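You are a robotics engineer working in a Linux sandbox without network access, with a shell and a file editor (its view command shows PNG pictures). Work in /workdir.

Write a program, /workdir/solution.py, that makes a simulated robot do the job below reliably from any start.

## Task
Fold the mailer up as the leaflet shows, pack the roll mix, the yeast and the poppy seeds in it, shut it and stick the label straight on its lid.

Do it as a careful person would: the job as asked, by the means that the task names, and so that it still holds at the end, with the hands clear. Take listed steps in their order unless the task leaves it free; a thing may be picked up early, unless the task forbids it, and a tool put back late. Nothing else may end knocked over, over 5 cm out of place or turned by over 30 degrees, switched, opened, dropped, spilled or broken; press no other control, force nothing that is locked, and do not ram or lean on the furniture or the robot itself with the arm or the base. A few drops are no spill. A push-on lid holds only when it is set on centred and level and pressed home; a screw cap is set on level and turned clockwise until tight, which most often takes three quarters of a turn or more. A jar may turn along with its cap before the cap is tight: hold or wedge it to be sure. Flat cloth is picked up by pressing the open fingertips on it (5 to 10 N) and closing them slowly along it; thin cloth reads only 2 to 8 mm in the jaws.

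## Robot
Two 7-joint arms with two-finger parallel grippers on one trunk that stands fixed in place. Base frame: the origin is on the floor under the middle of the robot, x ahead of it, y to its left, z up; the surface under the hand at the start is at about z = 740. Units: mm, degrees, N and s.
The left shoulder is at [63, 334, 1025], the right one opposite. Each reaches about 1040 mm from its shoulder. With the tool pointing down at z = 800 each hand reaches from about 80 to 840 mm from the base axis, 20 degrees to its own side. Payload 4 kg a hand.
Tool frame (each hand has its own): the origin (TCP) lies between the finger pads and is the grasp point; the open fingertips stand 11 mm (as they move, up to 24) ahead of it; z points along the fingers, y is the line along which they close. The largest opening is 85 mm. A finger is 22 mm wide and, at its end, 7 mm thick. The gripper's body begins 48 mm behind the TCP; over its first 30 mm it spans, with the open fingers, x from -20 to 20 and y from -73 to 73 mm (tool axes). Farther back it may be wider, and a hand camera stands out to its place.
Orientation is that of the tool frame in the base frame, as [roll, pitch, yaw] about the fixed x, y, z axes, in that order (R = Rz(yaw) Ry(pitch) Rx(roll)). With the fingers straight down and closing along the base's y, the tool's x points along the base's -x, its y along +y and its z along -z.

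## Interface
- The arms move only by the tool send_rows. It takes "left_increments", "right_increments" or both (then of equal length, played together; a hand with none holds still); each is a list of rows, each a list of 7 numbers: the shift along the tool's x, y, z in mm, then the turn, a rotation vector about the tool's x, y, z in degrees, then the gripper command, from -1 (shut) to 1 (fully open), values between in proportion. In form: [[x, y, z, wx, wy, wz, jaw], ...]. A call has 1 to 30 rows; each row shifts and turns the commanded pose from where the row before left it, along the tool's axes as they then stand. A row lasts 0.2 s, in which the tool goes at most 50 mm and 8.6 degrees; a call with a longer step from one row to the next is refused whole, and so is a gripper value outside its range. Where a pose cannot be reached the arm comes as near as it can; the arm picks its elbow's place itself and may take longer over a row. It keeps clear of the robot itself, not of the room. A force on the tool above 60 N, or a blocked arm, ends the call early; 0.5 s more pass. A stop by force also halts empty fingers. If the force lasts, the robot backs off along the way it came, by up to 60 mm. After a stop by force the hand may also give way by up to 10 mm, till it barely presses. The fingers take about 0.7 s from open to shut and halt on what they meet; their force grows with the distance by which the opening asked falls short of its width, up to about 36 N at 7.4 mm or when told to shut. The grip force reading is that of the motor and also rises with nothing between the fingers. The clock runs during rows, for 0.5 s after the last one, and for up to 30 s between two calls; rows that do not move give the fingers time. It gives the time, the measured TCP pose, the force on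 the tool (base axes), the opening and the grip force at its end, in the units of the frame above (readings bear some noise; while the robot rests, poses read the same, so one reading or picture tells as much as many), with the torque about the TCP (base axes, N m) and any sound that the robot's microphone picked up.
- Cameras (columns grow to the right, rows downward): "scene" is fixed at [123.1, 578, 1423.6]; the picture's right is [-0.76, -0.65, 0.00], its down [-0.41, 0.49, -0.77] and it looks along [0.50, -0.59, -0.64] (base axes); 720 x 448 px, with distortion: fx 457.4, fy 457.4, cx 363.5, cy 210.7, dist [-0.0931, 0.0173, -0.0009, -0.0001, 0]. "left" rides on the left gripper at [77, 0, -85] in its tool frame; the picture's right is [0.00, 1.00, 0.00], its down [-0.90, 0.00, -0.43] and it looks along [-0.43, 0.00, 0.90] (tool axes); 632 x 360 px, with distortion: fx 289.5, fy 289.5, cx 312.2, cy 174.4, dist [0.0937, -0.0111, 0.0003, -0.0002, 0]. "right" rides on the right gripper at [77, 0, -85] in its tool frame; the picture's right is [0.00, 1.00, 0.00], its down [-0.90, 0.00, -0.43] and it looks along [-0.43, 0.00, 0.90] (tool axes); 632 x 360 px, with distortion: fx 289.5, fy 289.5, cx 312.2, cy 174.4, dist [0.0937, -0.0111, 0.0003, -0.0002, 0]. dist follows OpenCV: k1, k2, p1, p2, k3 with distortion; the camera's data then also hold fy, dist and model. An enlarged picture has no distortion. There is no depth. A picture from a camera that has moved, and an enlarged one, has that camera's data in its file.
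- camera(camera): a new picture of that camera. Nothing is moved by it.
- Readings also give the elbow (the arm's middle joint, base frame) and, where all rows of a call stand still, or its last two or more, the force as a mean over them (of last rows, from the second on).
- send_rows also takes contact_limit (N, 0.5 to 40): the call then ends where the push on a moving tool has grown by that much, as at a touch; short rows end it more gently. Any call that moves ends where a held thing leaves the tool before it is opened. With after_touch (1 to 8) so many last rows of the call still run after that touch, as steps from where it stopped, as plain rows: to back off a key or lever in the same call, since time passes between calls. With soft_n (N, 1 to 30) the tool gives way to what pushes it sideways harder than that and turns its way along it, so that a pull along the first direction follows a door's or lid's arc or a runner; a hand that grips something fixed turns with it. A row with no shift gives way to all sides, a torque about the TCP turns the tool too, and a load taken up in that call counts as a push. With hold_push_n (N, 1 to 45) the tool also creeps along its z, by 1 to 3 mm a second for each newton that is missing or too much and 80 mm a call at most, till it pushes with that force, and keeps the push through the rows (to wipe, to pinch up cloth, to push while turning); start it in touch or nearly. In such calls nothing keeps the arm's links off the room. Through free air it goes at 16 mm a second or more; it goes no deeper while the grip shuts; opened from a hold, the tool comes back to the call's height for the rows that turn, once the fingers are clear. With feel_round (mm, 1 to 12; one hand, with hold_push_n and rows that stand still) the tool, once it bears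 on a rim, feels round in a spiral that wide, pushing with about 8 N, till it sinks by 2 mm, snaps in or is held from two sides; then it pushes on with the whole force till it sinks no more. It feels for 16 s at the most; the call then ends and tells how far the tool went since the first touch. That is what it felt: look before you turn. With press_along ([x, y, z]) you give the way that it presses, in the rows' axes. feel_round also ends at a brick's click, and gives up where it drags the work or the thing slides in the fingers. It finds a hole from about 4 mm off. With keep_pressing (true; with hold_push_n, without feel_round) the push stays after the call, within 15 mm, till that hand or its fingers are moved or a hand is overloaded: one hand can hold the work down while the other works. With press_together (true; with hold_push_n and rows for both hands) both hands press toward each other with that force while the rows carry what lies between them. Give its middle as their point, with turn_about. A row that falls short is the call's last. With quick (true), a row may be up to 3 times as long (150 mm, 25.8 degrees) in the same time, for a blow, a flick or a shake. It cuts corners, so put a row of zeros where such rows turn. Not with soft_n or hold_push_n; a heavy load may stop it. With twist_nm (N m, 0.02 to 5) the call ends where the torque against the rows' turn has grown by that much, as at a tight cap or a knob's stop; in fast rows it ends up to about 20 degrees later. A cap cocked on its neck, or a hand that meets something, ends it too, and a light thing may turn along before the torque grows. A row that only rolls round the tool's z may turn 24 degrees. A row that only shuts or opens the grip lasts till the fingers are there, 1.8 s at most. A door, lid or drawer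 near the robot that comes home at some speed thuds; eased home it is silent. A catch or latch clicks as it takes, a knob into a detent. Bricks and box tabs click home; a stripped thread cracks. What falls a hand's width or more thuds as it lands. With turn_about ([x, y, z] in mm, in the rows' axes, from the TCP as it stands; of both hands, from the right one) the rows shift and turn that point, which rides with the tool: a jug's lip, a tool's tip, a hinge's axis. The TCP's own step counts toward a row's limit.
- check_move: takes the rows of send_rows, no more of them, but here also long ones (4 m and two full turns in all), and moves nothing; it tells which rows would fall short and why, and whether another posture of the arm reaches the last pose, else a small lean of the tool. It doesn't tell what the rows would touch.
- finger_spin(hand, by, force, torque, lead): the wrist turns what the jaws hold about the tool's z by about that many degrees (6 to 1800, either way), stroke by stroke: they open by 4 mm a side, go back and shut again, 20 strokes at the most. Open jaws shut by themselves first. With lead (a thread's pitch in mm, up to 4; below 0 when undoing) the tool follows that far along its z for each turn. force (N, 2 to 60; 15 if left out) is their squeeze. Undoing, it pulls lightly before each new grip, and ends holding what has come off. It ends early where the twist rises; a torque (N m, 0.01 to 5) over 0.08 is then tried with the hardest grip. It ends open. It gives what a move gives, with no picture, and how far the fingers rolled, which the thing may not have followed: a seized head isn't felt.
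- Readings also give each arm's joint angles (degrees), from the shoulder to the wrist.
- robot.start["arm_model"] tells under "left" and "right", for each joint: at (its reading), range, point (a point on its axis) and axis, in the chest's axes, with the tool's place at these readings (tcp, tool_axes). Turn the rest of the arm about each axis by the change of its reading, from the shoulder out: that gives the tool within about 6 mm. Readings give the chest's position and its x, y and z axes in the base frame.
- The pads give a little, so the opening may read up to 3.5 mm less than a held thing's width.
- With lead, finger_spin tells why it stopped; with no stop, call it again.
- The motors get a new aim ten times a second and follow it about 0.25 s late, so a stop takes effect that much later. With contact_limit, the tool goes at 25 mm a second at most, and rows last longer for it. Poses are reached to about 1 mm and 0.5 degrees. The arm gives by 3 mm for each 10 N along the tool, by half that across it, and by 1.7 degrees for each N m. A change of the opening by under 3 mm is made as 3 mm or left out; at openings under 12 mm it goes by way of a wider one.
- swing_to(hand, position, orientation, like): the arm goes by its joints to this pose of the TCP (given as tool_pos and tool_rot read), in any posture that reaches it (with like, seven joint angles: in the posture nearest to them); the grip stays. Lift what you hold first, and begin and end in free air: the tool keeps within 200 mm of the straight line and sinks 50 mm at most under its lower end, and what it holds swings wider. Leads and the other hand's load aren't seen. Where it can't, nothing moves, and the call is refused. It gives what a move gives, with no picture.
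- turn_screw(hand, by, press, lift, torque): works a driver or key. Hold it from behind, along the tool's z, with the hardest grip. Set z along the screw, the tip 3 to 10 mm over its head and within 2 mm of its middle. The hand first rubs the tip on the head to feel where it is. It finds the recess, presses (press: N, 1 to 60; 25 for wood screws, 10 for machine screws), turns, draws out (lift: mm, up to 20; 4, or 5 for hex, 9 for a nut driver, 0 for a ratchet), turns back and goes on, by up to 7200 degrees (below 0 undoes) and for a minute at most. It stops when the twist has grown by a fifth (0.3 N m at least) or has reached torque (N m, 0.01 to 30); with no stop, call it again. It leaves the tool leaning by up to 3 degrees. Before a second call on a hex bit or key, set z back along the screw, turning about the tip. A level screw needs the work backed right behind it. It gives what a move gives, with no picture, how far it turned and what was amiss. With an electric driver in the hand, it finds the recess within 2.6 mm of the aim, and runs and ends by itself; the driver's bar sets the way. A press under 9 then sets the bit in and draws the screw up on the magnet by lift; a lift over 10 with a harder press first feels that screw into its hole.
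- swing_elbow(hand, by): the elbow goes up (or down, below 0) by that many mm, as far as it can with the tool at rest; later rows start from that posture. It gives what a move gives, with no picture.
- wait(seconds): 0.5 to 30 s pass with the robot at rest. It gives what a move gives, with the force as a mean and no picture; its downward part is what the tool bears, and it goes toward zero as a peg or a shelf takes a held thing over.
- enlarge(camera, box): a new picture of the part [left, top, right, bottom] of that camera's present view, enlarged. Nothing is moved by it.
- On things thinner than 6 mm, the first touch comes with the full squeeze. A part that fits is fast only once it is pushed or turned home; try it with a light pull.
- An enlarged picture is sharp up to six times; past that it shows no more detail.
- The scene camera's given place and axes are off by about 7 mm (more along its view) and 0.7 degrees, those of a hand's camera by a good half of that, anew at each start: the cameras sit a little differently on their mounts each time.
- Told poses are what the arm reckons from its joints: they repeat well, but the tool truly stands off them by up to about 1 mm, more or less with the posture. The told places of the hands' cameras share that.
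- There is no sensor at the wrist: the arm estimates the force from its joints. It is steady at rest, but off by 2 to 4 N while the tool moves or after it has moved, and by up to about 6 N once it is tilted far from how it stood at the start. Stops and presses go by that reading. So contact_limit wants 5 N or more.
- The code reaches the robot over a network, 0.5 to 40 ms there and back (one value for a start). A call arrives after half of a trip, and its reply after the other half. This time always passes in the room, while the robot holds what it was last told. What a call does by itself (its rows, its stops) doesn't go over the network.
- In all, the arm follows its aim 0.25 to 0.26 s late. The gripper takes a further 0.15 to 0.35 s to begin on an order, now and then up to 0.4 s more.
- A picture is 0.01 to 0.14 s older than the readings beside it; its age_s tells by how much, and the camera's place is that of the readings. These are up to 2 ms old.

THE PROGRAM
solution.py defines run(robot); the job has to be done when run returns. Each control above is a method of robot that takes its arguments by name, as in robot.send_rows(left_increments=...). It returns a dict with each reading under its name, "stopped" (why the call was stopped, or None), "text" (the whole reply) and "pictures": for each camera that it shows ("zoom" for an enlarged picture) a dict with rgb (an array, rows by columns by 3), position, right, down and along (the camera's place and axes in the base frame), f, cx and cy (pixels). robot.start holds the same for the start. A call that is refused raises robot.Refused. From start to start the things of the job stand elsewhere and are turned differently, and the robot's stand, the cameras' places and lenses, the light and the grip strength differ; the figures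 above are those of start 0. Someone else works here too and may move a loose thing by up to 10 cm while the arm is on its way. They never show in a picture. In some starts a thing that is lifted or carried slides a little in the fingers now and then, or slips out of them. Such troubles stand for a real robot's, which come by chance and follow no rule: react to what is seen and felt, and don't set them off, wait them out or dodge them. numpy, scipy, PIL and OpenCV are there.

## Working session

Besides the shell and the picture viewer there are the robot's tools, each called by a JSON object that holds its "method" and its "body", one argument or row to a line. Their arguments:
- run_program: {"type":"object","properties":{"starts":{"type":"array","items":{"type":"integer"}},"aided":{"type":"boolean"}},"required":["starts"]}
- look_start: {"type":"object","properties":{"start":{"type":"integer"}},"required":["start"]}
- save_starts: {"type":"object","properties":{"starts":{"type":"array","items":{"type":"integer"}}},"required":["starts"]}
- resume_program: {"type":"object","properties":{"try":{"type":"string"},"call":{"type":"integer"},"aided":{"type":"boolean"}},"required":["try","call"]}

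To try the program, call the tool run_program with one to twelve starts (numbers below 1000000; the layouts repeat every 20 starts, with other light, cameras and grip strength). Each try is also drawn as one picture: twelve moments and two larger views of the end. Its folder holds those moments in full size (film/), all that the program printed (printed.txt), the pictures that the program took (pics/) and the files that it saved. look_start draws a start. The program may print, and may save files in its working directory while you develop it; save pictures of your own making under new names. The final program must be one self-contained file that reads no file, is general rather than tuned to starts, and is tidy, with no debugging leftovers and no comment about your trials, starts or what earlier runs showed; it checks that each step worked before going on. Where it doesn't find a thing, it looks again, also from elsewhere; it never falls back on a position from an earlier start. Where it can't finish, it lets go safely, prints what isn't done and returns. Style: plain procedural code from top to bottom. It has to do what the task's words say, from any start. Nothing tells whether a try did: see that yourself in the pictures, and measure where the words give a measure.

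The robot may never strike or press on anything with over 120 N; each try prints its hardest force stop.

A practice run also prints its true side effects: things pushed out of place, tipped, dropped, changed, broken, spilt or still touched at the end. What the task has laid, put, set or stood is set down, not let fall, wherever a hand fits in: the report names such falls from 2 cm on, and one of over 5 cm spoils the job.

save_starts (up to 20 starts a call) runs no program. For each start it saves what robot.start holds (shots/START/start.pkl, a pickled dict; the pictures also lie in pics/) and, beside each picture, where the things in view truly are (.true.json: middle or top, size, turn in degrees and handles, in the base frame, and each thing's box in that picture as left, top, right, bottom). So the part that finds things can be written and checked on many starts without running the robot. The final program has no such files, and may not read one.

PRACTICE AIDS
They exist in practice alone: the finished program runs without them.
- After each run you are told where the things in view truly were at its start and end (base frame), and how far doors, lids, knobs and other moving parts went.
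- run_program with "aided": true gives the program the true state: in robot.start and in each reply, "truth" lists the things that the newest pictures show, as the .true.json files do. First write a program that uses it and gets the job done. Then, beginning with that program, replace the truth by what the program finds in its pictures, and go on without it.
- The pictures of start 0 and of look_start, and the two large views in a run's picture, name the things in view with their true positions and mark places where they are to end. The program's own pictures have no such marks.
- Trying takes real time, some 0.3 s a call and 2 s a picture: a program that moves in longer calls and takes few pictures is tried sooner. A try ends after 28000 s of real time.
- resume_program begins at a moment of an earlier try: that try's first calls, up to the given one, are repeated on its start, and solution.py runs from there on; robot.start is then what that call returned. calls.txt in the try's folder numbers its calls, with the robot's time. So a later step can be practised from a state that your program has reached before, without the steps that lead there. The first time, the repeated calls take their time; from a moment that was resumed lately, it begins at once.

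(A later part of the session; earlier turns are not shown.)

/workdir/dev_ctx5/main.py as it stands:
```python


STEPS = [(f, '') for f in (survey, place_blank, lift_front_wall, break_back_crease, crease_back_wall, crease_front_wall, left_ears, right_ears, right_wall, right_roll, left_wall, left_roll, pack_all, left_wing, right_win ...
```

```bash
cd /workdir; ls; ls runs | tail -20; wc -l dev/*.py
```

```text
__pycache__
dev
dev_ctx4
dev_ctx5
pics
runs
shots
solution.py
start0
052_start4
052_start5
052_start6
052_start7
052_start8
052_start9
053_start11
053_start12
053_start13
053_start16
053_start2
053_start8
054_start0
054_start11
054_start12
054_start13
054_start14
054_start17
054_start19
054_start7
  300 dev/core.py
   91 dev/devtools.py
   51 dev/dry.py
    6 dev/e1.py
    6 dev/e1_full.py
  286 dev/fold.py
   37 dev/geo.py
   23 dev/grip.py
  169 dev/label.py
    8 dev/layouts.py
  122 dev/lib0.py
   56 dev/main.py
   73 dev/model.py
   12 dev/mont.py
   28 dev/offline.py
  222 dev/pack.py
  120 dev/place.py
  366 dev/see.py
   87 dev/shut.py
    2 dev/sub.py
   19 dev/top.py
   11 dev/undef.py
    7 dev/v.py
 2102 total
```

```bash
cd /workdir; cat dev/core.py dev/devtools.py dev/main.py
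```

```text
import re

import numpy as np
import cv2
from scipy.optimize import least_squares
from scipy.spatial.transform import Rotation

X, Y, Z = np.eye(3)
HANDS = {1: 'right', -1: 'left'}
JOINT_LIMITS = np.array([175, 126, 175, 145, 175, 117, 175.])
CAMERA = np.array([77, 0, -85.])
state = {}


class Failed(Exception):
    """A step did not work."""


def check(condition, trouble):
    if not condition:
        raise Failed(trouble)


def vec(*values):
    return np.array(values, float)


def unit(v):
    v = np.asarray(v, float)
    return v / np.linalg.norm(v)


def turn(axis, degrees):
    return Rotation.from_rotvec(unit(axis) * np.radians(degrees)).as_matrix()


def sin(degrees):
    return np.sin(np.radians(degrees))


def cos(degrees):
    return np.cos(np.radians(degrees))


def wrap(degrees, period=360):
    return (degrees + period / 2) % period - period / 2


# ---------------------------------------------------------------- the arms

def measured(s):
    reply, name = state['reply'], HANDS[s]
    return (np.array(reply[name + '_tool_pos'], float),
            Rotation.from_euler('xyz', reply[name + '_tool_rot'], degrees=True).as_matrix())


def force(s):
    return np.array(state['reply'][HANDS[s] + '_wrist_force'], float)


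def opening(s):
    return state['reply'][HANDS[s] + '_gripper_width']


def begin(robot):
    state.clear()
    state.update(robot=robot, reply=robot.start, table=740.0, clicks=0, hold=None, creases={}, packs={})
    state['mount'] = {s: np.zeros(6) for s in HANDS}
    state['card'] = {s: vec(0.22, 0.36) for s in HANDS}
    state['aim'] = {s: measured(s) for s in HANDS}
    state['jaw'] = {s: float(np.clip(opening(s), 0, 85)) for s in HANDS}


def tip_length(width):
    """How far the fingertips stand ahead of the tool's origin at an opening."""
    return np.sqrt(57.5 ** 2 - (width / 2 - 5.5) ** 2) - 33.2


def blend(a, b, k):
    swing = Rotation.from_matrix(a[1].T @ b[1]).as_rotvec()
    return a[0] + (b[0] - a[0]) * k, a[1] @ Rotation.from_rotvec(swing * k).as_matrix()


def row_count(a, b, step, angle):
    swing = np.degrees(Rotation.from_matrix(a[1].T @ b[1]).magnitude())
    return int(np.ceil(max(1, np.linalg.norm(b[0] - a[0]) / step, swing / angle) - 1e-6))


def send(tracks, carrying=False, **options):
    """Play one pose per row. A hand without a track gets rows that stand still, so that it keeps its push.

    Returns False if a touch that was asked for ended the move or if a carried thing was lost."""
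    count = max(len(track) for track in tracks.values())
    tracks = {s: tracks.get(s, [state['aim'][s]] * count) for s in HANDS}
    first = 0
    while first < count:
        rows, last = {}, min(count, first + 30)
        for s, name in HANDS.items():
            rows[name + '_increments'] = [
                [*(a[1].T @ (b[0] - a[0])).round(5).tolist(),
                 *Rotation.from_matrix(a[1].T @ b[1]).as_rotvec(degrees=True).round(5).tolist(), state['jaw'][s] / 42.5 - 1]
                for a, b in zip([state['aim'][s]] + tracks[s][first:last], tracks[s][first:last])]
        reply = state['reply'] = state['robot'].send_rows(**rows, **options)
        trace(reply, tracks)  # DEV
        state['clicks'] += sum(line.count('click') for line in reply['text'].splitlines() if line.startswith('heard'))
        why = reply['stopped'] or ('out of reach' if 'out of reach' in reply['text'] else None)
        if why is None:
            state['aim'].update({s: tracks[s][last - 1] for s in HANDS})
            first = last
            continue
        for s in HANDS:
            if np.linalg.norm(force(s)) < 15 or 'limit' in why:
                state['aim'][s] = measured(s)
        if 'as much as was asked' in why or ('left the tool' in why and carrying):
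            return False
        check('left the tool' in why, 'an arm was stopped: ' + why)
        first = min(count - 1, first + int(re.search(r'row (\d+)', why).group(1)) - 1)
        move_both({s: [tracks[s][first]] for s in HANDS}, step=20)
        first += 1
    return True


def move_both(ways, step=40, angle=8, **options):
    """Take each hand through its list of poses; the lists are equally long and played together."""
    tracks = {s: [] for s in ways}
    for i in range(len(next(iter(ways.values())))):
        starts = {s: ways[s][i - 1] if i else state['aim'][s] for s in ways}
        count = max(row_count(starts[s], ways[s][i], step, angle) for s in ways)
        for s in ways:
            tracks[s] += [blend(starts[s], ways[s][i], (k + 1) / count) for k in range(count)]
    return send(tracks, **options)


def move(s, *poses, **options):
    return move_both({s: poses}, **options)


def shift(s, by, **options):
    position, axes = state['aim'][s]
    return move(s, (position + by, axes), **options)


def stay(seconds):
    return send({1: [state['aim'][1]] * max(1, round(seconds / 0.2))})


def set_jaw(s, width):
    state['jaw'][s] = float(width)
    stay(1.2)


def posture(s, pose, swivel):
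    """Joint angles for a tool pose with the elbow swung outward by so many degrees, or None."""
    position, axes = pose
    shoulder = vec(60, -330 * s, 1025)
    wrist = position - 309.5 * axes[:, 2]
    span = np.linalg.norm(wrist - shoulder)
    if not 235 < span < 730:
        return None
    line = (wrist - shoulder) / span
    along = (420.8 ** 2 - 314.3 ** 2 + span ** 2) / (2 * span)
    elbow = shoulder + along * line + np.sqrt(420.8 ** 2 - along ** 2) * (turn(line, s * swivel) @ unit(Z - line * line[2]))
    frame, angles = np.eye(3), []
    for link in (elbow - shoulder, wrist - elbow, axes[:, 2]):
        x, y, z = frame.T @ unit(link)
        about_z, about_y = np.degrees(np.arctan2(y, x)), np.degrees(np.arccos(np.clip(z, -1, 1)))
        frame = frame @ turn(Z, about_z) @ turn(Y, about_y)
        angles += [about_z, about_y]
    x, y, _ = -frame.T @ axes[:, 0]
    return vec(*angles, np.degrees(np.arctan2(y, x))) * [s, 1, -s, 1, -s, 1, -s]


def best_swivel(s, poses):
    """The elbow's place that keeps the joints farthest from their ends through these poses, and that margin."""
    best = (-np.inf, 20, -180)
    for swivel in range(-20, 71, 10):
        joints = [posture(s, pose, swivel) for pose in poses]
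        if any(q is None for q in joints):
            continue
        margin = (JOINT_LIMITS - np.abs(np.unwrap(joints, period=360, axis=0))).min()
        best = max(best, (min(margin, 20) - 0.2 * abs(swivel - 20), swivel, margin))
    return best[1:]


def in_reach(s, pose):
    """The pose, drawn toward the shoulder if the arm is too short for it."""
    position, axes = pose
    span = position - 309.5 * axes[:, 2] - vec(60, -330 * s, 1025)
    level = np.hypot(*span[:2])
    return position - span * [1, 1, 0] * max(0, 1 - np.sqrt(700 ** 2 - span[2] ** 2) / level), axes


def swing(s, *poses):
    """Go by the joints to the first pose, in a posture that also suits the others."""
    position, axes = poses[0]
    swivel, margin = best_swivel(s, poses)
    like = posture(s, poses[0], swivel)
    check(like is not None, 'a pose is out of reach')
    state['reply'] = state['robot'].swing_to(
        hand=HANDS[s], position=position.tolist(), like=like.tolist(),
        orientation=Rotation.from_matrix(axes).as_euler('xyz', degrees=True).tolist())
    trace(state['reply'], None, f'swing {s} sw {swivel} margin {margin:.0f}' if margin < 8 else None)  # DEV
    state['aim'][s] = poses[0]


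# ---------------------------------------------------------------- poses in the mailer's frame
# u points to the mailer's right, v to its back (the lid), z up; the origin is on the table under the base's middle.

def set_mailer(x, y, yaw):
    state['origin'], state['frame'] = vec(x, y, state['table']), turn(Z, yaw)


def mailer_pose():
    return vec(*state['origin'][:2], np.degrees(np.arctan2(state['frame'][1, 0], state['frame'][0, 0])))


def to_world(point):
    return state['origin'] + state['frame'] @ np.asarray(point, float)


def to_mailer(point):
    return state['frame'].T @ (point - state['origin'])


def stance(camera, lean_u=0, lean_v=0):
    """Tool axes: the hand leans from its fingertips toward +u and +v by these angles, its camera stands out that way."""
    z = -unit([np.tan(np.radians(lean_u)), np.tan(np.radians(lean_v)), 1])
    x = unit(np.asarray(camera, float) - z * (z @ camera))
    return np.column_stack([x, np.cross(z, x), z])


def spot(axes, width=0, lead=None, pad=None):
    """A point of the fingertips in the tool's frame: their middle, the middle of the outer edge that leads
    in a direction, or the end of the pad that faces a direction."""
    point = vec(0, 0, tip_length(width))
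    if lead is not None:
        x, y, _ = axes.T @ np.asarray(lead, float)
        point += [11 * np.sign(x), 0, 0] if abs(x) > abs(y) else [0, (7 + width / 2) * np.sign(y), 0]
    if pad is not None:
        point[1] -= width / 2 * np.sign(axes[:, 1] @ pad)
    return point


def at(point, axes, width=0, **which):
    world = state['frame'] @ axes
    return to_world(point) - world @ spot(axes, width, **which), world


def tip(s, width=0, **which):
    position, axes = measured(s)
    return to_mailer(position + axes @ spot(state['frame'].T @ axes, width, **which))


def park_pose(s, axes):
    return vec(400, np.clip(state['origin'][1] - s * 330, -520, 520), state['table'] + 290), upright(axes)


def park(s):
    position, axes = state['aim'][s]
    rest = park_pose(s, axes)
    move(s, (vec(*position[:2], max(position[2], rest[0][2] - 100)), axes), rest)


def upright(axes):
    """The tool's axes when it points straight down with its camera toward the same side."""
    return stance(axes[:, 0] * [1, 1, 0])


def move_in_frame(s, by, **options):
    return shift(s, state['frame'] @ np.asarray(by, float), **options)


def above(pose, height):
    return pose[0] + Z * height, pose[1]


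def press_down(newtons, *hands):
    """Press the fingertips, which stand just over the work, straight down on it."""
    stay(0.4)
    free = {s: force(s) for s in hands}
    inward = {s: unit((vec(60, -330 * s, 0) - state['aim'][s][0]) * [1, 1, 0]) for s in hands}
    steps = {s: -Z * (4 + newtons / 6) + inward[s] * newtons / 20 for s in hands}
    for _ in range(7):
        move_both({s: [(state['aim'][s][0] + steps[s], state['aim'][s][1])] for s in hands}, step=5)
        loads = {s: force(s) - free[s] for s in hands}
        if all(abs(newtons - load[2]) < 3 and np.hypot(*load[:2]) < 3 for load in loads.values()):
            return
        for s, load in loads.items():
            depth = np.clip((newtons - load[2]) / 2.2, -8, 9)
            steps[s] = -Z * depth + inward[s] * depth * 0.3 + load * [0.25, 0.25, 0]


def rise(height, *hands):
    """Take hands straight up until their fingertips are this far over the table."""
    ways = {}
    for s in hands:
        position, axes = measured(s)[0], state['aim'][s][1]
        lacking = state['table'] + height - (position + axes @ spot(axes, state['jaw'][s]))[2]
        ways[s] = [(position + Z * min(5, max(lacking, 0)), axes), (position + Z * max(lacking, 0), axes)]
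    move_both(ways, step=30)


# ---------------------------------------------------------------- DEV
import time as _time, pickle as _pickle, base64 as _b64, copy as _copy, traceback as _tb
np.set_printoptions(suppress=True, linewidth=250, precision=1)
_D = {'n': 0, 'T': {}, 'poses': [], 'step': '', 'last': []}
OVERRIDE = False
def push(s): return -state['frame'].T @ force(s)
def note(*a):
    with open('log.txt', 'a') as f: print(round(state['reply']['time']), *a, file=f)
def trace(r, tracks, extra=None):
    rem = [l[:170] for l in r['text'].split('\n') if not l.startswith(('time', 'left_', 'right_', 'chest', 'left joints', 'right joints', 'stops so far'))]
    if extra: rem.append(extra)
    if rem: note('  !', [x.replace('the held thing left the tool; the commanded pose is now the measured one', 'LEFT')[:130] for x in rem])
    if tracks and 'origin' in state: _D['poses'].append((_D['step'], mailer_pose(), dict(state['jaw']), tracks))
def truth(*cams):
    T = {}
    for c in cams or ('scene',):
        T.update({t['name']: t for t in state['robot'].camera(camera=c).get('truth', [])})
    return T
def short(n): return ''.join(w[0] for w in n.split()).upper().replace('M', '', 1)
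def _angles(T):
    last = state.setdefault('true angles', {}); out = []
    for n, t in sorted(T.items()):
        if 'now' in t and abs(t['now'] - last.get(n, 0)) > 0.9: out.append(f"{short(n)}={t['now']:.0f}"); last[n] = t['now']
    return ' '.join(out)
def snapshot(): return _copy.deepcopy({k: v for k, v in state.items() if k not in ('robot', 'reply', 'room', 'bare')})
def keep(s, r):
    _D['n'] += 1; _D['T'] = {t['name']: t for t in r.get('truth', [])}; _D['last'].append(_D['n'])
    p = dict(r['pictures'][HANDS[s]]); p['rgb'] = cv2.imencode('.png', p['rgb'])[1]
    _pickle.dump(dict(hand=s, pic=p, truth=_D['T'], reply={k: v for k, v in state['reply'].items() if k != 'pictures' and k != 'truth'}, state=snapshot(), step=_D['step']), open(f"p{_D['n']:03d}_{_D['step']}.pkl", 'wb'))
TRUE = {'front': 'front wall', 'back': 'back wall', 'tuck': 'tuck flap', 'left wing': 'left lid wing', 'right wing': 'right lid wing'}
def compare(before, found):
    values, doubt, matched, loose = state['fit']; T = _D['T']
    if 'mailer' not in T:
        note(f"look p{_D['n']} {found} m={matched:.2f} {values[:3]}", ' '.join(f"{short('m ' + n)}={v:.0f}~{d:.0f}" for n, v, d in zip(loose, values[3:], doubt[3:]))); return found
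    m = T['mailer']; true = vec(*m['centre'][:2], m['yaw']); e = values[:3] - true; e[2] = wrap(e[2]); out = []
    for n, v, d in zip(loose, values[3:], doubt[3:]):
        t = T.get('mailer ' + TRUE.get(n, n), {}).get('now')
        if t is None or abs(t) > 2 or abs(v) > 3: out.append(f"{short('m ' + n)}={v:.0f}~{d:.0f}/{'?' if t is None else round(t)}")
        if t is not None and abs(t - v) > 8: out[-1] += '!'
    bad = not found or np.hypot(*e[:2]) > 4 or abs(e[2]) > 2
    note(f"look p{_D['n']} {'BAD ' if bad else ''}m={matched:.2f} at {true} err {e}", *out)
    if bad and OVERRIDE: set_mailer(*true); return True
    return found
def found_note(thing, place, score, matched, doubt):
    t = _D['T'].get(thing); e = ''
    if t: e = f"err {place[:2] - t['centre'][:2]} {wrap(place[2] - t['yaw'], 180):.0f} z{t['centre'][2] - 740:.0f} tilt {t['tilt']}"
    note(f"find p{_D['n']} {thing} {place} s={score:.2f} m={matched:.2f} d={doubt[:2].max():.1f}", e)
def log(tag, *cams, snap=False):
    T = truth(*cams) if 'truth' in state['reply'] or state.get('aided') else {}
    i = lambda v: ','.join(f'{x + 0.01:.0f}' for x in v); m = T.get('mailer')
    note(tag, 'R', i(tip(1, state['jaw'][1])), 'f', i(push(1)), 'L', i(tip(-1, state['jaw'][-1])), 'f', i(push(-1)), '|', _angles(T), '|',
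         *((i(to_mailer(np.array(m['centre']))), round(wrap(m['yaw'] - mailer_pose()[2])), m['tilt']) if m else ()))
    if snap: shot(tag)
    return T
def where(tag, name, *cams):
    t = truth(*cams).get(name) if state.get('aided') else None
    if t: note(tag, name, 'true', t['centre'], t['yaw'], 'in mailer', to_mailer(np.array(t['centre'])), round(wrap(t['yaw'] - mailer_pose()[2], 180)), 'tilt', t['tilt'])
def shot(tag, size=230, point=(0, 20, 60)):
    from PIL import Image
    p = state['scene']; d = to_world(point) - p['position']; z = d @ p['along']
    x, y, w = p['cx'] + p['f'] * (d @ p['right']) / z, p['cy'] + p['f'] * (d @ p['down']) / z, p['f'] * size / z
    x, y = np.clip(x, w, 720 - w), np.clip(y, w * .625, 448 - w * .625)
    r = state['robot'].enlarge(camera='scene', box=[int(x - w), int(y - w * .625), int(x + w), int(y + w * .625)])
    state['n'] = state.get('n', 0) + 1
    Image.fromarray(r['pictures']['zoom']['rgb']).save(f"s{state['n']:02d}_{tag.split()[0]}.png")
class Counted:
    def __init__(s, robot, n): s.r, s.n, s.start, s.Refused = robot, n, robot.start, robot.Refused
    def __getattr__(s, k):
        def f(**kw):
            s.n += 1
            return getattr(s.r, k)(**kw)
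        return f
def skip_step(index, step, arguments):
    name = f"{index:02d}{step.__name__}"
    if RESUME:
        import zlib
        first, n, saved = _pickle.loads(zlib.decompress(_b64.b64decode(RESUME)))
        if index < first: return True
        if index == first: state.update(saved); state['robot'] = Counted(state['robot'], n); _D['n'] = 500
    elif index == 0:
        start = state['robot'].start; state['robot'] = Counted(state['robot'], 0); state['aided'] = 'truth' in start
        state['scene'] = {k: v for k, v in start['pictures']['scene'].items() if k != 'rgb'}
    _pickle.dump(_D['poses'], open('poses.pkl', 'wb'))
    if STOP and index > int(STOP): return True
    _pickle.dump((index, state['robot'].n, {k: v for k, v in state.items() if k not in ('robot', 'reply')}), open(f'ck_{index:02d}.pkl', 'wb'))
    _D['step'] = name; note('==', name, *arguments)
def failed_note():
    note('FAILED', [l.strip() for l in _tb.format_exc().splitlines() if l.startswith('  File') or 'Failed' in l or 'Refused' in l][-5:])
    if 'origin' in state: log('failed', 'scene', 'left', 'right', snap=True)


# ---------------------------------------------------------------- the job

STEPS = (('find the things', survey),
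         ('bring the blank into place', place_blank),
         ('break the creases of the front and back walls', break_creases),
         ('fold up the back wall', fold_back_wall),
         ('fold up the front wall', fold_front_wall),
         ('fold in the left ears', fold_ears, -1),
         ('fold in the right ears', fold_ears, 1),
         ('fold up and lock the right side', fold_side, 1),
         ('make room on the left', make_room_on_left),
         ('fold up and lock the left side', fold_side, -1),
         ('pack the roll mix', pack, 'roll mix'),
         ('pack the yeast', pack, 'yeast'),
         ('pack the poppy seeds', pack, 'poppy seeds'),
         ('fold the left wing', fold_wing, -1),
         ('fold the right wing', fold_wing, 1),
         ('fold the tuck flap', fold_tuck),
         ('shut the lid', shut_lid),
         ('bring the box into place for the label', make_room_for_label),
         ('lay the label on the lid', lay_label),
         ('press the label on straight', press_label))


def let_go():
    """Set down what a hand carries, open the fingers and take the hands up and out of the way."""
    state.update(hold=None, aim={s: measured(s) for s in HANDS})
    for s in HANDS:
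        try:
            if opening(s) > max(state['jaw'][s] + 1, 35):
                shift(s, -Z * 100, contact_limit=6, carrying=True)
            set_jaw(s, np.clip(opening(s) + 14, 24, 85))
            rise(250, s)
            park(s)
        except (Failed, state['robot'].Refused) as trouble:
            print(f'The {HANDS[s]} hand could not be taken clear: {trouble}.')


def run(robot):
    begin(robot)
    for index, (what, step, *arguments) in enumerate(STEPS):
        if skip_step(index, step, arguments): continue  # DEV
        for _ in range(3):
            try:
                step(*arguments)
                break
            except (Failed, robot.Refused) as trouble:
                print(f'Could not {what}: {trouble}.')
                failed_note()  # DEV
                let_go()
        else:
            print('Not done: ' + '; '.join(what for what, *_ in STEPS[index:]) + '.')
            return
    print('The mailer is folded, packed, shut and labelled.')
```

```bash
cd /workdir; cat dev/see.py
```

```text
# ---------------------------------------------------------------- the shapes of things

def slab(outline, low, high):
    """The corners of a convex plate, padded to a common count."""
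    outline = list(outline) + [outline[-1]] * (8 - len(outline))
    return np.array([(u, v, z) for z in (low, high) for u, v in outline], float)


def rectangle(left, right, near, far):
    return [(left, near), (right, near), (right, far), (left, far)]


def mailer_panels():
    """For each panel of the blank: the panel that it hangs on, a point of that crease, its direction, and the corners."""
    panels = {'base': (None, (0, 0), X, rectangle(-98, 98, -59, 59)),
              'front': ('base', (0, -59), -X, rectangle(-95, 95, -116, -59)),
              'back': ('base', (0, 59), X, rectangle(-95, 95, 59, 117)),
              'lid': ('back', (0, 117), X, rectangle(-87, 87, 117, 231.7)),
              'tuck': ('lid', (0, 231.7), X, [(-82, 231.7), (82, 231.7), (82, 262), (76, 277), (61, 283), (-61, 283), (-76, 277), (-82, 262)])}
    for s, side in HANDS.items():
        for name, parent, outline in (
                ('front ear', 'front', [(95, -62), (149.5, -62), (149.5, -100), (124, -113.5), (95, -115)]),
                ('back ear', 'back', [(95, 62), (149.5, 62), (149.5, 100), (124, 113.5), (95, 115)]),
                ('wing', 'lid', [(87, 121), (103, 128), (118, 141), (129, 155), (135, 169), (135, 208), (87, 225)]),
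                ('outer wall', 'base', rectangle(98, 156.4, -60, 60)),
                ('wall top', side + ' outer wall', rectangle(156.4, 163.2, -56, 56)),
                ('inner wall', side + ' wall top', [(163.2, -56), (218.3, -53), (218.3, 53), (163.2, 56)])):
            panels[f'{side} {name}'] = (parent, (outline[0][0] * s, 0), -Y * s, [(u * s, v) for u, v in outline])
    return {name: (parent, vec(*point, 1.5), axis, slab(outline, 0, 3)) for name, (parent, point, axis, outline) in panels.items()}


PANELS = mailer_panels()
CELL = 4.0
GRID = np.meshgrid(np.arange(60, 1060, CELL), np.arange(-800, 800, CELL), indexing='ij')


def mailer_shape(angles):
    """The corners of all panels in the mailer's frame, with the creases at these angles."""
    frames = {None: (np.eye(3), np.zeros(3))}
    for name, (parent, point, axis, _) in PANELS.items():
        axes, origin = frames[parent]
        bend = cv2.Rodrigues(axis * np.radians(angles.get(name, 0)))[0]
        frames[name] = axes @ bend, origin + axes @ (point - bend @ point)
    return np.array([PANELS[name][3] @ frames[name][0].T + frames[name][1] for name in PANELS])


def box_shape(length, width, height, foot=0):
    return slab(rectangle(-length / 2, length / 2, -width / 2, width / 2), foot, height)[None]


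def placed(shape, place):
    """A shape that stands on the table at x, y and yaw."""
    x, y, yaw = place[:3]
    return shape @ np.array([[cos(yaw), sin(yaw), 0], [-sin(yaw), cos(yaw), 0], [0, 0, 1]]) + [x, y, state['table']]


def hand_shape(s, whole):
    """Blocks that enclose a hand's fingers and knuckles and, for the whole hand, its camera and the forearm."""
    position, axes = measured(s)
    gap = max(opening(s), 0) / 2
    ahead = tip_length(2 * gap)
    blocks = [slab(rectangle(-13, 13, k * (gap - 2), k * (gap + 15)), ahead - 42, ahead + 2) for k in (1, -1)]
    blocks += [slab(rectangle(-20, 20, k * (gap - 8), k * (gap + 45)), -60, ahead - 36) for k in (1, -1)]
    if whole:
        blocks += [slab(rectangle(-50, 100, -50, 50), -175, -80), slab(rectangle(-45, 45, -65, 65), -100, -45),
                   slab(rectangle(-50, 50, -50, 50), -240, -175)]
    return np.array(blocks) @ axes.T + position


# ---------------------------------------------------------------- pictures

def in_camera(picture, points, mount=None):
    mount = state['mount'][picture['hand']] if mount is None else mount
    return ((points - picture['position']) @ picture['axes'] - mount[:3]) @ cv2.Rodrigues(np.radians(mount[3:]))[0]


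def project(picture, points, mount=None):
    local = in_camera(picture, points, mount)
    return local[..., :2] / np.maximum(local[..., 2:], 8) * picture['focal'] + picture['centre']


def draw(corners, size, scale=1):
    """The mask of convex solids whose corners are given in pixels."""
    mask = np.zeros((size[0] // scale, size[1] // scale), np.uint8)
    for solid in (((corners + 0.5) / scale - 0.5) * 8).round().astype(np.int32):
        cv2.fillConvexPoly(mask, cv2.convexHull(solid), 1, shift=3)
    return mask


def sample(image, pixels):
    pixels = pixels.astype(np.float32)
    return cv2.remap(image, pixels[..., 0], pixels[..., 1], cv2.INTER_LINEAR)


def develop(s, shot):
    """A camera's picture without the lens's distortion, with its colours apart from their brightness."""
    lens = np.array([[shot['f'], 0, shot['cx']], [0, shot.get('fy', shot['f']), shot['cy']], [0, 0, 1]])
    rgba = np.dstack([shot['rgb'], np.ones(shot['rgb'].shape[:2])]).astype(np.float32)
    rgba = cv2.undistort(rgba, lens, np.array(shot.get('dist', np.zeros(5)), float))
    red, green, blue = np.log(cv2.GaussianBlur(rgba[..., :3], (0, 0), 1.1) + 3).transpose(2, 0, 1)
    picture = dict(hand=s, position=np.array(shot['position']), axes=np.column_stack([shot['right'], shot['down'], shot['along']]),
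                   focal=lens.diagonal()[:2], centre=lens[:2, 2], rgb=cv2.GaussianBlur(rgba[..., :3], (0, 0), 0.7),
                   red=red - green, yellow=green - blue, light=green)
    hands = np.vstack([hand_shape(s, False), hand_shape(-s, True)])
    hands = hands[in_camera(picture, hands)[..., 2].max(1) > 30]
    picture['seen'] = cv2.erode(((rgba[..., 3] > 0.99) > draw(project(picture, hands), green.shape)).astype(np.float32), np.ones((5, 5)))
    return picture


def photograph(s):
    stay(0.4)
    reply = state['robot'].camera(camera=HANDS[s])
    keep(s, reply)  # DEV
    return develop(s, reply['pictures'][HANDS[s]])


def ramp(values, low, high):
    return np.clip((values - low) / (high - low), 0, 1)


def likeness(picture, thing):
    """How much each pixel has the colour of a thing, from 0 to 1."""
    if thing not in picture:
        red, yellow = (picture[tint] - card for tint, card in zip(('red', 'yellow'), state['card'][picture['hand']]))
        if thing == 'card':
            like = ramp(yellow - red, -0.125, -0.035) * ramp(yellow, -0.19, -0.11) * ramp(yellow - red, 0.36, 0.28)
        elif thing == 'wood':
            light = picture['light'] - np.percentile(picture['light'], 80)
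            like = (red > -0.1) & (yellow - red < -0.06) & (light < -0.1) & (light > -1.7)
        elif thing == 'yeast':
            like = ramp(yellow - red, 0.16, 0.36)
        elif thing == 'poppy seeds':
            like = ramp(red + yellow, -0.5, -0.7) * ramp(picture['light'], 3.6, 4)
        else:
            like = ramp(red, -0.04, -0.1) * ramp(yellow, 0.05, -0.05) * ramp(picture['light'], 4.75, 5.05)
        picture[thing] = like.astype(np.float32)
    return picture[thing]


def agreement(pictures, thing, solids):
    """How many more pixels inside the outline of these solids have the thing's colour than lack it."""
    total = 0
    for picture in pictures:
        if thing + ' votes' not in picture:
            votes = (2 * likeness(picture, thing) - 1) * picture['seen']
            picture[thing + ' votes'] = cv2.resize(votes, (votes.shape[1] // 2, votes.shape[0] // 2), interpolation=cv2.INTER_AREA)
        mask = draw(project(picture, solids), picture['seen'].shape, 2)
        total += 4 * cv2.mean(picture[thing + ' votes'], mask)[0] * cv2.countNonZero(mask)
    return total


def find_edges(picture, thing, corners, reach):
    """Search across a drawn outline for the thing's edge.

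    Returns how each point of the outline that was matched follows from the corners, the outline's normal there,
    the edge's distance along that normal from the picture's corner, and the share of the visible outline that was matched."""
    size, flat = picture['seen'].shape, corners.reshape(-1, 2)
    mixes, normals = [], []
    for first, solid in zip(range(0, len(flat), corners.shape[1]), corners):
        hull = first + cv2.convexHull(solid.astype(np.float32), returnPoints=False)[:, 0]
        for a, b in zip(hull, np.roll(hull, -1)):
            side = flat[b] - flat[a]
            count = int(min(np.hypot(*side) / 4, 150))
            mixes += [(a, b, (k + 0.5) / count) for k in range(count)]
            normals += [unit([side[1], -side[0]]) for _ in range(min(count, 1))] * count
    mixes, normals = np.reshape(mixes, (-1, 3)), np.reshape(normals, (-1, 2))
    points = on_outline(corners, mixes)
    steps = np.arange(-reach - 3, reach + 3.1, 0.5)
    lines = points[:, None] + normals[:, None] * steps[:, None]
    free = np.zeros(0, bool) if not len(mixes) else (
        (sample(picture['seen'], lines).min(1) > 0.99)
        & (sample(draw(corners, size), points[:, None] + normals[:, None] * vec(2, 4.5)[:, None]).max(1) == 0))
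    if not free.any():
        return mixes[free], normals[free], np.zeros(0), 0
    mixes, normals, points, lines = mixes[free], normals[free], points[free], lines[free]
    like, rgb = sample(likeness(picture, thing), lines), sample(picture['rgb'], lines)
    gate = np.clip(like[:, 1:-11] + like[:, :-12] - like[:, 11:-1] - like[:, 12:], 0, 2) / 2
    strength = gate ** 2 * (np.linalg.norm(rgb[:, 5:-7] - rgb[:, 7:-5], axis=2) + 6)
    best = strength.argmax(1)[:, None]
    weight = np.maximum(strength - 0.6 * strength.max(1, keepdims=True), 0) * (abs(np.arange(strength.shape[1]) - best) <= 4) + 1e-9
    offset = weight @ steps[6:-6] / weight.sum(1)
    good = (np.take_along_axis(gate, best, 1)[:, 0] > 0.4) & (abs(offset) < reach - 0.3)
    return mixes[good], normals[good], ((points * normals).sum(1) + offset)[good], len(good)


def on_outline(corners, mixes):
    flat, share = corners.reshape(-1, 2), mixes[:, 2:]
    return flat[mixes[:, 0].astype(int)] * (1 - share) + flat[mixes[:, 1].astype(int)] * share


def fit(pictures, thing, outlines, guess, spread, reaches=(12, 7, 4, 3)):
    """Refine the numbers that describe a thing until its outlines, one for each picture, lie on its edges.

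    Returns the numbers, their uncertainty and the share of the visible outline that was matched."""
    guess, spread = np.array(guess, float), np.array(spread, float)
    values = guess.copy()
    for reach in reaches:
        edges = [find_edges(picture, thing, corners, reach) for picture, corners in zip(pictures, outlines(values))]

        def misses(values):
            return np.concatenate([(on_outline(corners, mixes) * normals).sum(1) - distance
                                   for corners, (mixes, normals, distance, _) in zip(outlines(values), edges)])

        miss = misses(values)
        slopes = np.column_stack([(misses(values + step) - miss) * 20 for step in np.diag(spread / 20)])
        change = np.zeros(len(values))
        for _ in range(8):
            weighted = slopes.T / (1 + ((miss + slopes @ change) / (reach / 4)) ** 2) / 4
            normal = weighted @ slopes + np.eye(len(values))
            change = -np.linalg.solve(normal, weighted @ miss + (values - guess) / spread)
        values += change * spread
    matched = (abs(miss + slopes @ change) < 1.8).sum() / max(1, sum(edge[3] for edge in edges))
    return values, spread * np.sqrt(np.linalg.inv(normal).diagonal()), matched


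# ---------------------------------------------------------------- finding things

def top_view(pictures, thing, height=0):
    """How much a level plane has a thing's colour, as the mean of the pictures, and where it is seen at all."""
    points = np.dstack([*GRID, np.full(GRID[0].shape, state['table'] + height)])
    total, count = 0, 0
    for picture in pictures:
        pixels = project(picture, points)
        seen = sample(picture['seen'], pixels) > 0.99
        total, count = total + sample(likeness(picture, thing), pixels) * seen, count + seen
    return (total / np.maximum(count, 1)).astype(np.float32), count > 0


def on_grid(points):
    return (points[..., 1::-1] - [GRID[1][0, 0], GRID[0][0, 0]]) / CELL


def footprint(shape, place, margin=0):
    mask = draw(on_grid(placed(shape, place)), GRID[0].shape)
    return clearance(mask == 0) <= margin


def clearance(free):
    return np.minimum(cv2.distanceTransform(free.astype(np.uint8), cv2.DIST_L2, 5), 500) * CELL


def locate(pictures, thing, shape, yaws, allowed=True):
    """The place where a shape's plan best covers a patch of a thing's colour, and how well it does, up to 1."""
    like, seen = top_view(pictures, thing, shape[..., 2].max())
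    half = int(np.hypot(shape[..., 0], shape[..., 1]).max() / CELL) + 6
    best = (-np.inf,)
    for yaw in yaws:
        plan = draw(placed(shape, (0, 0, yaw))[..., 1::-1] / CELL + half, (2 * half + 1,) * 2).astype(np.float32)
        rim = cv2.dilate(plan, np.ones((11, 11))) - cv2.dilate(plan, np.ones((5, 5)))
        score = cv2.filter2D((like - 0.5) * seen, -1, plan / plan.sum() - rim / rim.sum(), borderType=cv2.BORDER_CONSTANT) * allowed
        best = max(best, (score.max(), GRID[0].flat[score.argmax()], GRID[1].flat[score.argmax()], yaw))
    return vec(*best[1:]), best[0]


def find(pictures, thing, shape, yaws, allowed=True):
    """The place of a rigid thing on the table, or None."""
    place, score = locate(pictures, thing, shape, yaws, allowed)
    place, doubt, matched = fit(pictures, thing, lambda values: [project(picture, placed(shape, values)) for picture in pictures],
                                place, [8, 8, 10], (14, 8, 5, 3))
    found_note(thing, place, score, matched, doubt)  # DEV
    return place if score > 0.5 and matched > 0.25 and score + matched > 1.05 and doubt[:2].max() < 3 else None


def calibrate(pictures):
    """Find the flat blank in views from several sides, and by it how each camera truly sits and how it shows card."""
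    blank = mailer_shape({})
    place, _ = locate(pictures, 'card', blank, range(-180, 180, 4))
    tints = {s: [] for s in HANDS}
    for picture in pictures:
        inside = draw(project(picture, placed(blank, place)), picture['seen'].shape) * picture['seen'] > 0
        tints[picture['hand']] += list(zip(picture['red'][inside], picture['yellow'][inside]))
        del picture['card']
    state['card'].update({s: np.median(tints[s], 0) for s in HANDS if len(tints[s]) > 2000})

    def outlines(values):
        mounts = {1: values[3:9], -1: values[9:]}
        return [project(picture, placed(blank, values), mounts[picture['hand']]) for picture in pictures]

    values, _, matched = fit(pictures, 'card', outlines, [*place] + [0] * 12,
                             [20, 20, 6] + [3, 3, 4, 0.4, 0.4, 0.4] * 2, (14, 10, 7, 4, 3, 3))
    note(f'calibrate {values} {matched:.2f}')  # DEV
    check(matched > 0.7, 'the blank is not found')
    state['mount'] = {1: values[3:9], -1: values[9:]}
    set_mailer(*values[:3])


def expect(spread, angles):
    """Note at about what angles creases now stand; the next looks measure those that have a spread."""
    state['creases'].update({name: (angle, spread) for name, angle in angles.items()})


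def angle_of(crease):
    return state['creases'].get(crease, (0, 0))[0]


def present_shape():
    return mailer_shape({name: angle_of(name) for name in state['creases']})


def match_mailer(pictures, widely):
    """Fit the mailer's place and its creases' angles to the pictures."""
    angles = {name: angle for name, (angle, _) in state['creases'].items()}
    loose = [name for name, (_, spread) in state['creases'].items() if spread]
    guess = vec(*mailer_pose(), *[angles[name] for name in loose])
    spread = vec(8, 8, 3, *[state['creases'][name][1] for name in loose])

    def solids(values):
        return placed(mailer_shape({**angles, **dict(zip(loose, values[3:]))}), values)

    if widely:
        shape, shifts = present_shape(), range(-140, 141, 20)
        guess[:3] = max((guess[:3] + [x, y, yaw] for x in shifts for y in shifts for yaw in range(-30, 31, 15)),
                        key=lambda place: agreement(pictures, 'card', placed(shape, place)))
    values = guess
    for scale in (2, 1, 0.5):
        for step in np.diag(spread * scale):
            values = max((values + step * k for k in (0, 1, -1, 2, -2)),
                         key=lambda v: agreement(pictures, 'card', solids(v)) - 15 * (((v - guess) / spread) ** 2).sum())
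    values, doubt, matched = fit(pictures, 'card', lambda v: [project(picture, solids(v)) for picture in pictures], values, spread, (8, 5, 3, 3))
    state['fit'] = (values, doubt, matched, loose)  # DEV
    if matched < 0.6 or doubt[:2].max() > 2.5:
        return False
    set_mailer(*values[:3])
    state['creases'].update({name: (angle, min(before, 3 + 2 * after))
                             for name, angle, before, after in zip(loose, values[3:], spread[3:], doubt[3:])})
    return True


def look(*hands):
    pictures = [photograph(s) for s in hands]
    before = snapshot()  # DEV
    found = match_mailer(pictures, False) or match_mailer(pictures, True)
    found = compare(before, found)  # DEV
    return found


def view(s):
    """Look at the mailer from above the hand's side of it, and from elsewhere if need be."""
    axes = upright(state['aim'][s][1])
    for u, v, z in ((150, 0, 265), (200, -70, 330), (170, 70, 330)):
        move(s, (to_world([u * s, v, z]), axes))
        if look(s):
            return
    raise Failed('the mailer is not seen')


def look_down(s, place):
    """A picture from nearly straight over a place on the table."""
    axes = upright(state['aim'][s][1])
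    rise(250, s)
    move(s, in_reach(s, (vec(*place[:2], state['table'] + 290) - 40 * axes[:, 0], axes)))
    return photograph(s)


def turn_hand(s, width, *poses):
    """Turn a hand at its parking place toward the work to come."""
    state['jaw'][s] = float(width)
    park(s)
    swing(s, park_pose(s, poses[0][1]), *poses)


def prepare(s, width, *poses):
    turn_hand(s, width, *poses)
    view(s)
```

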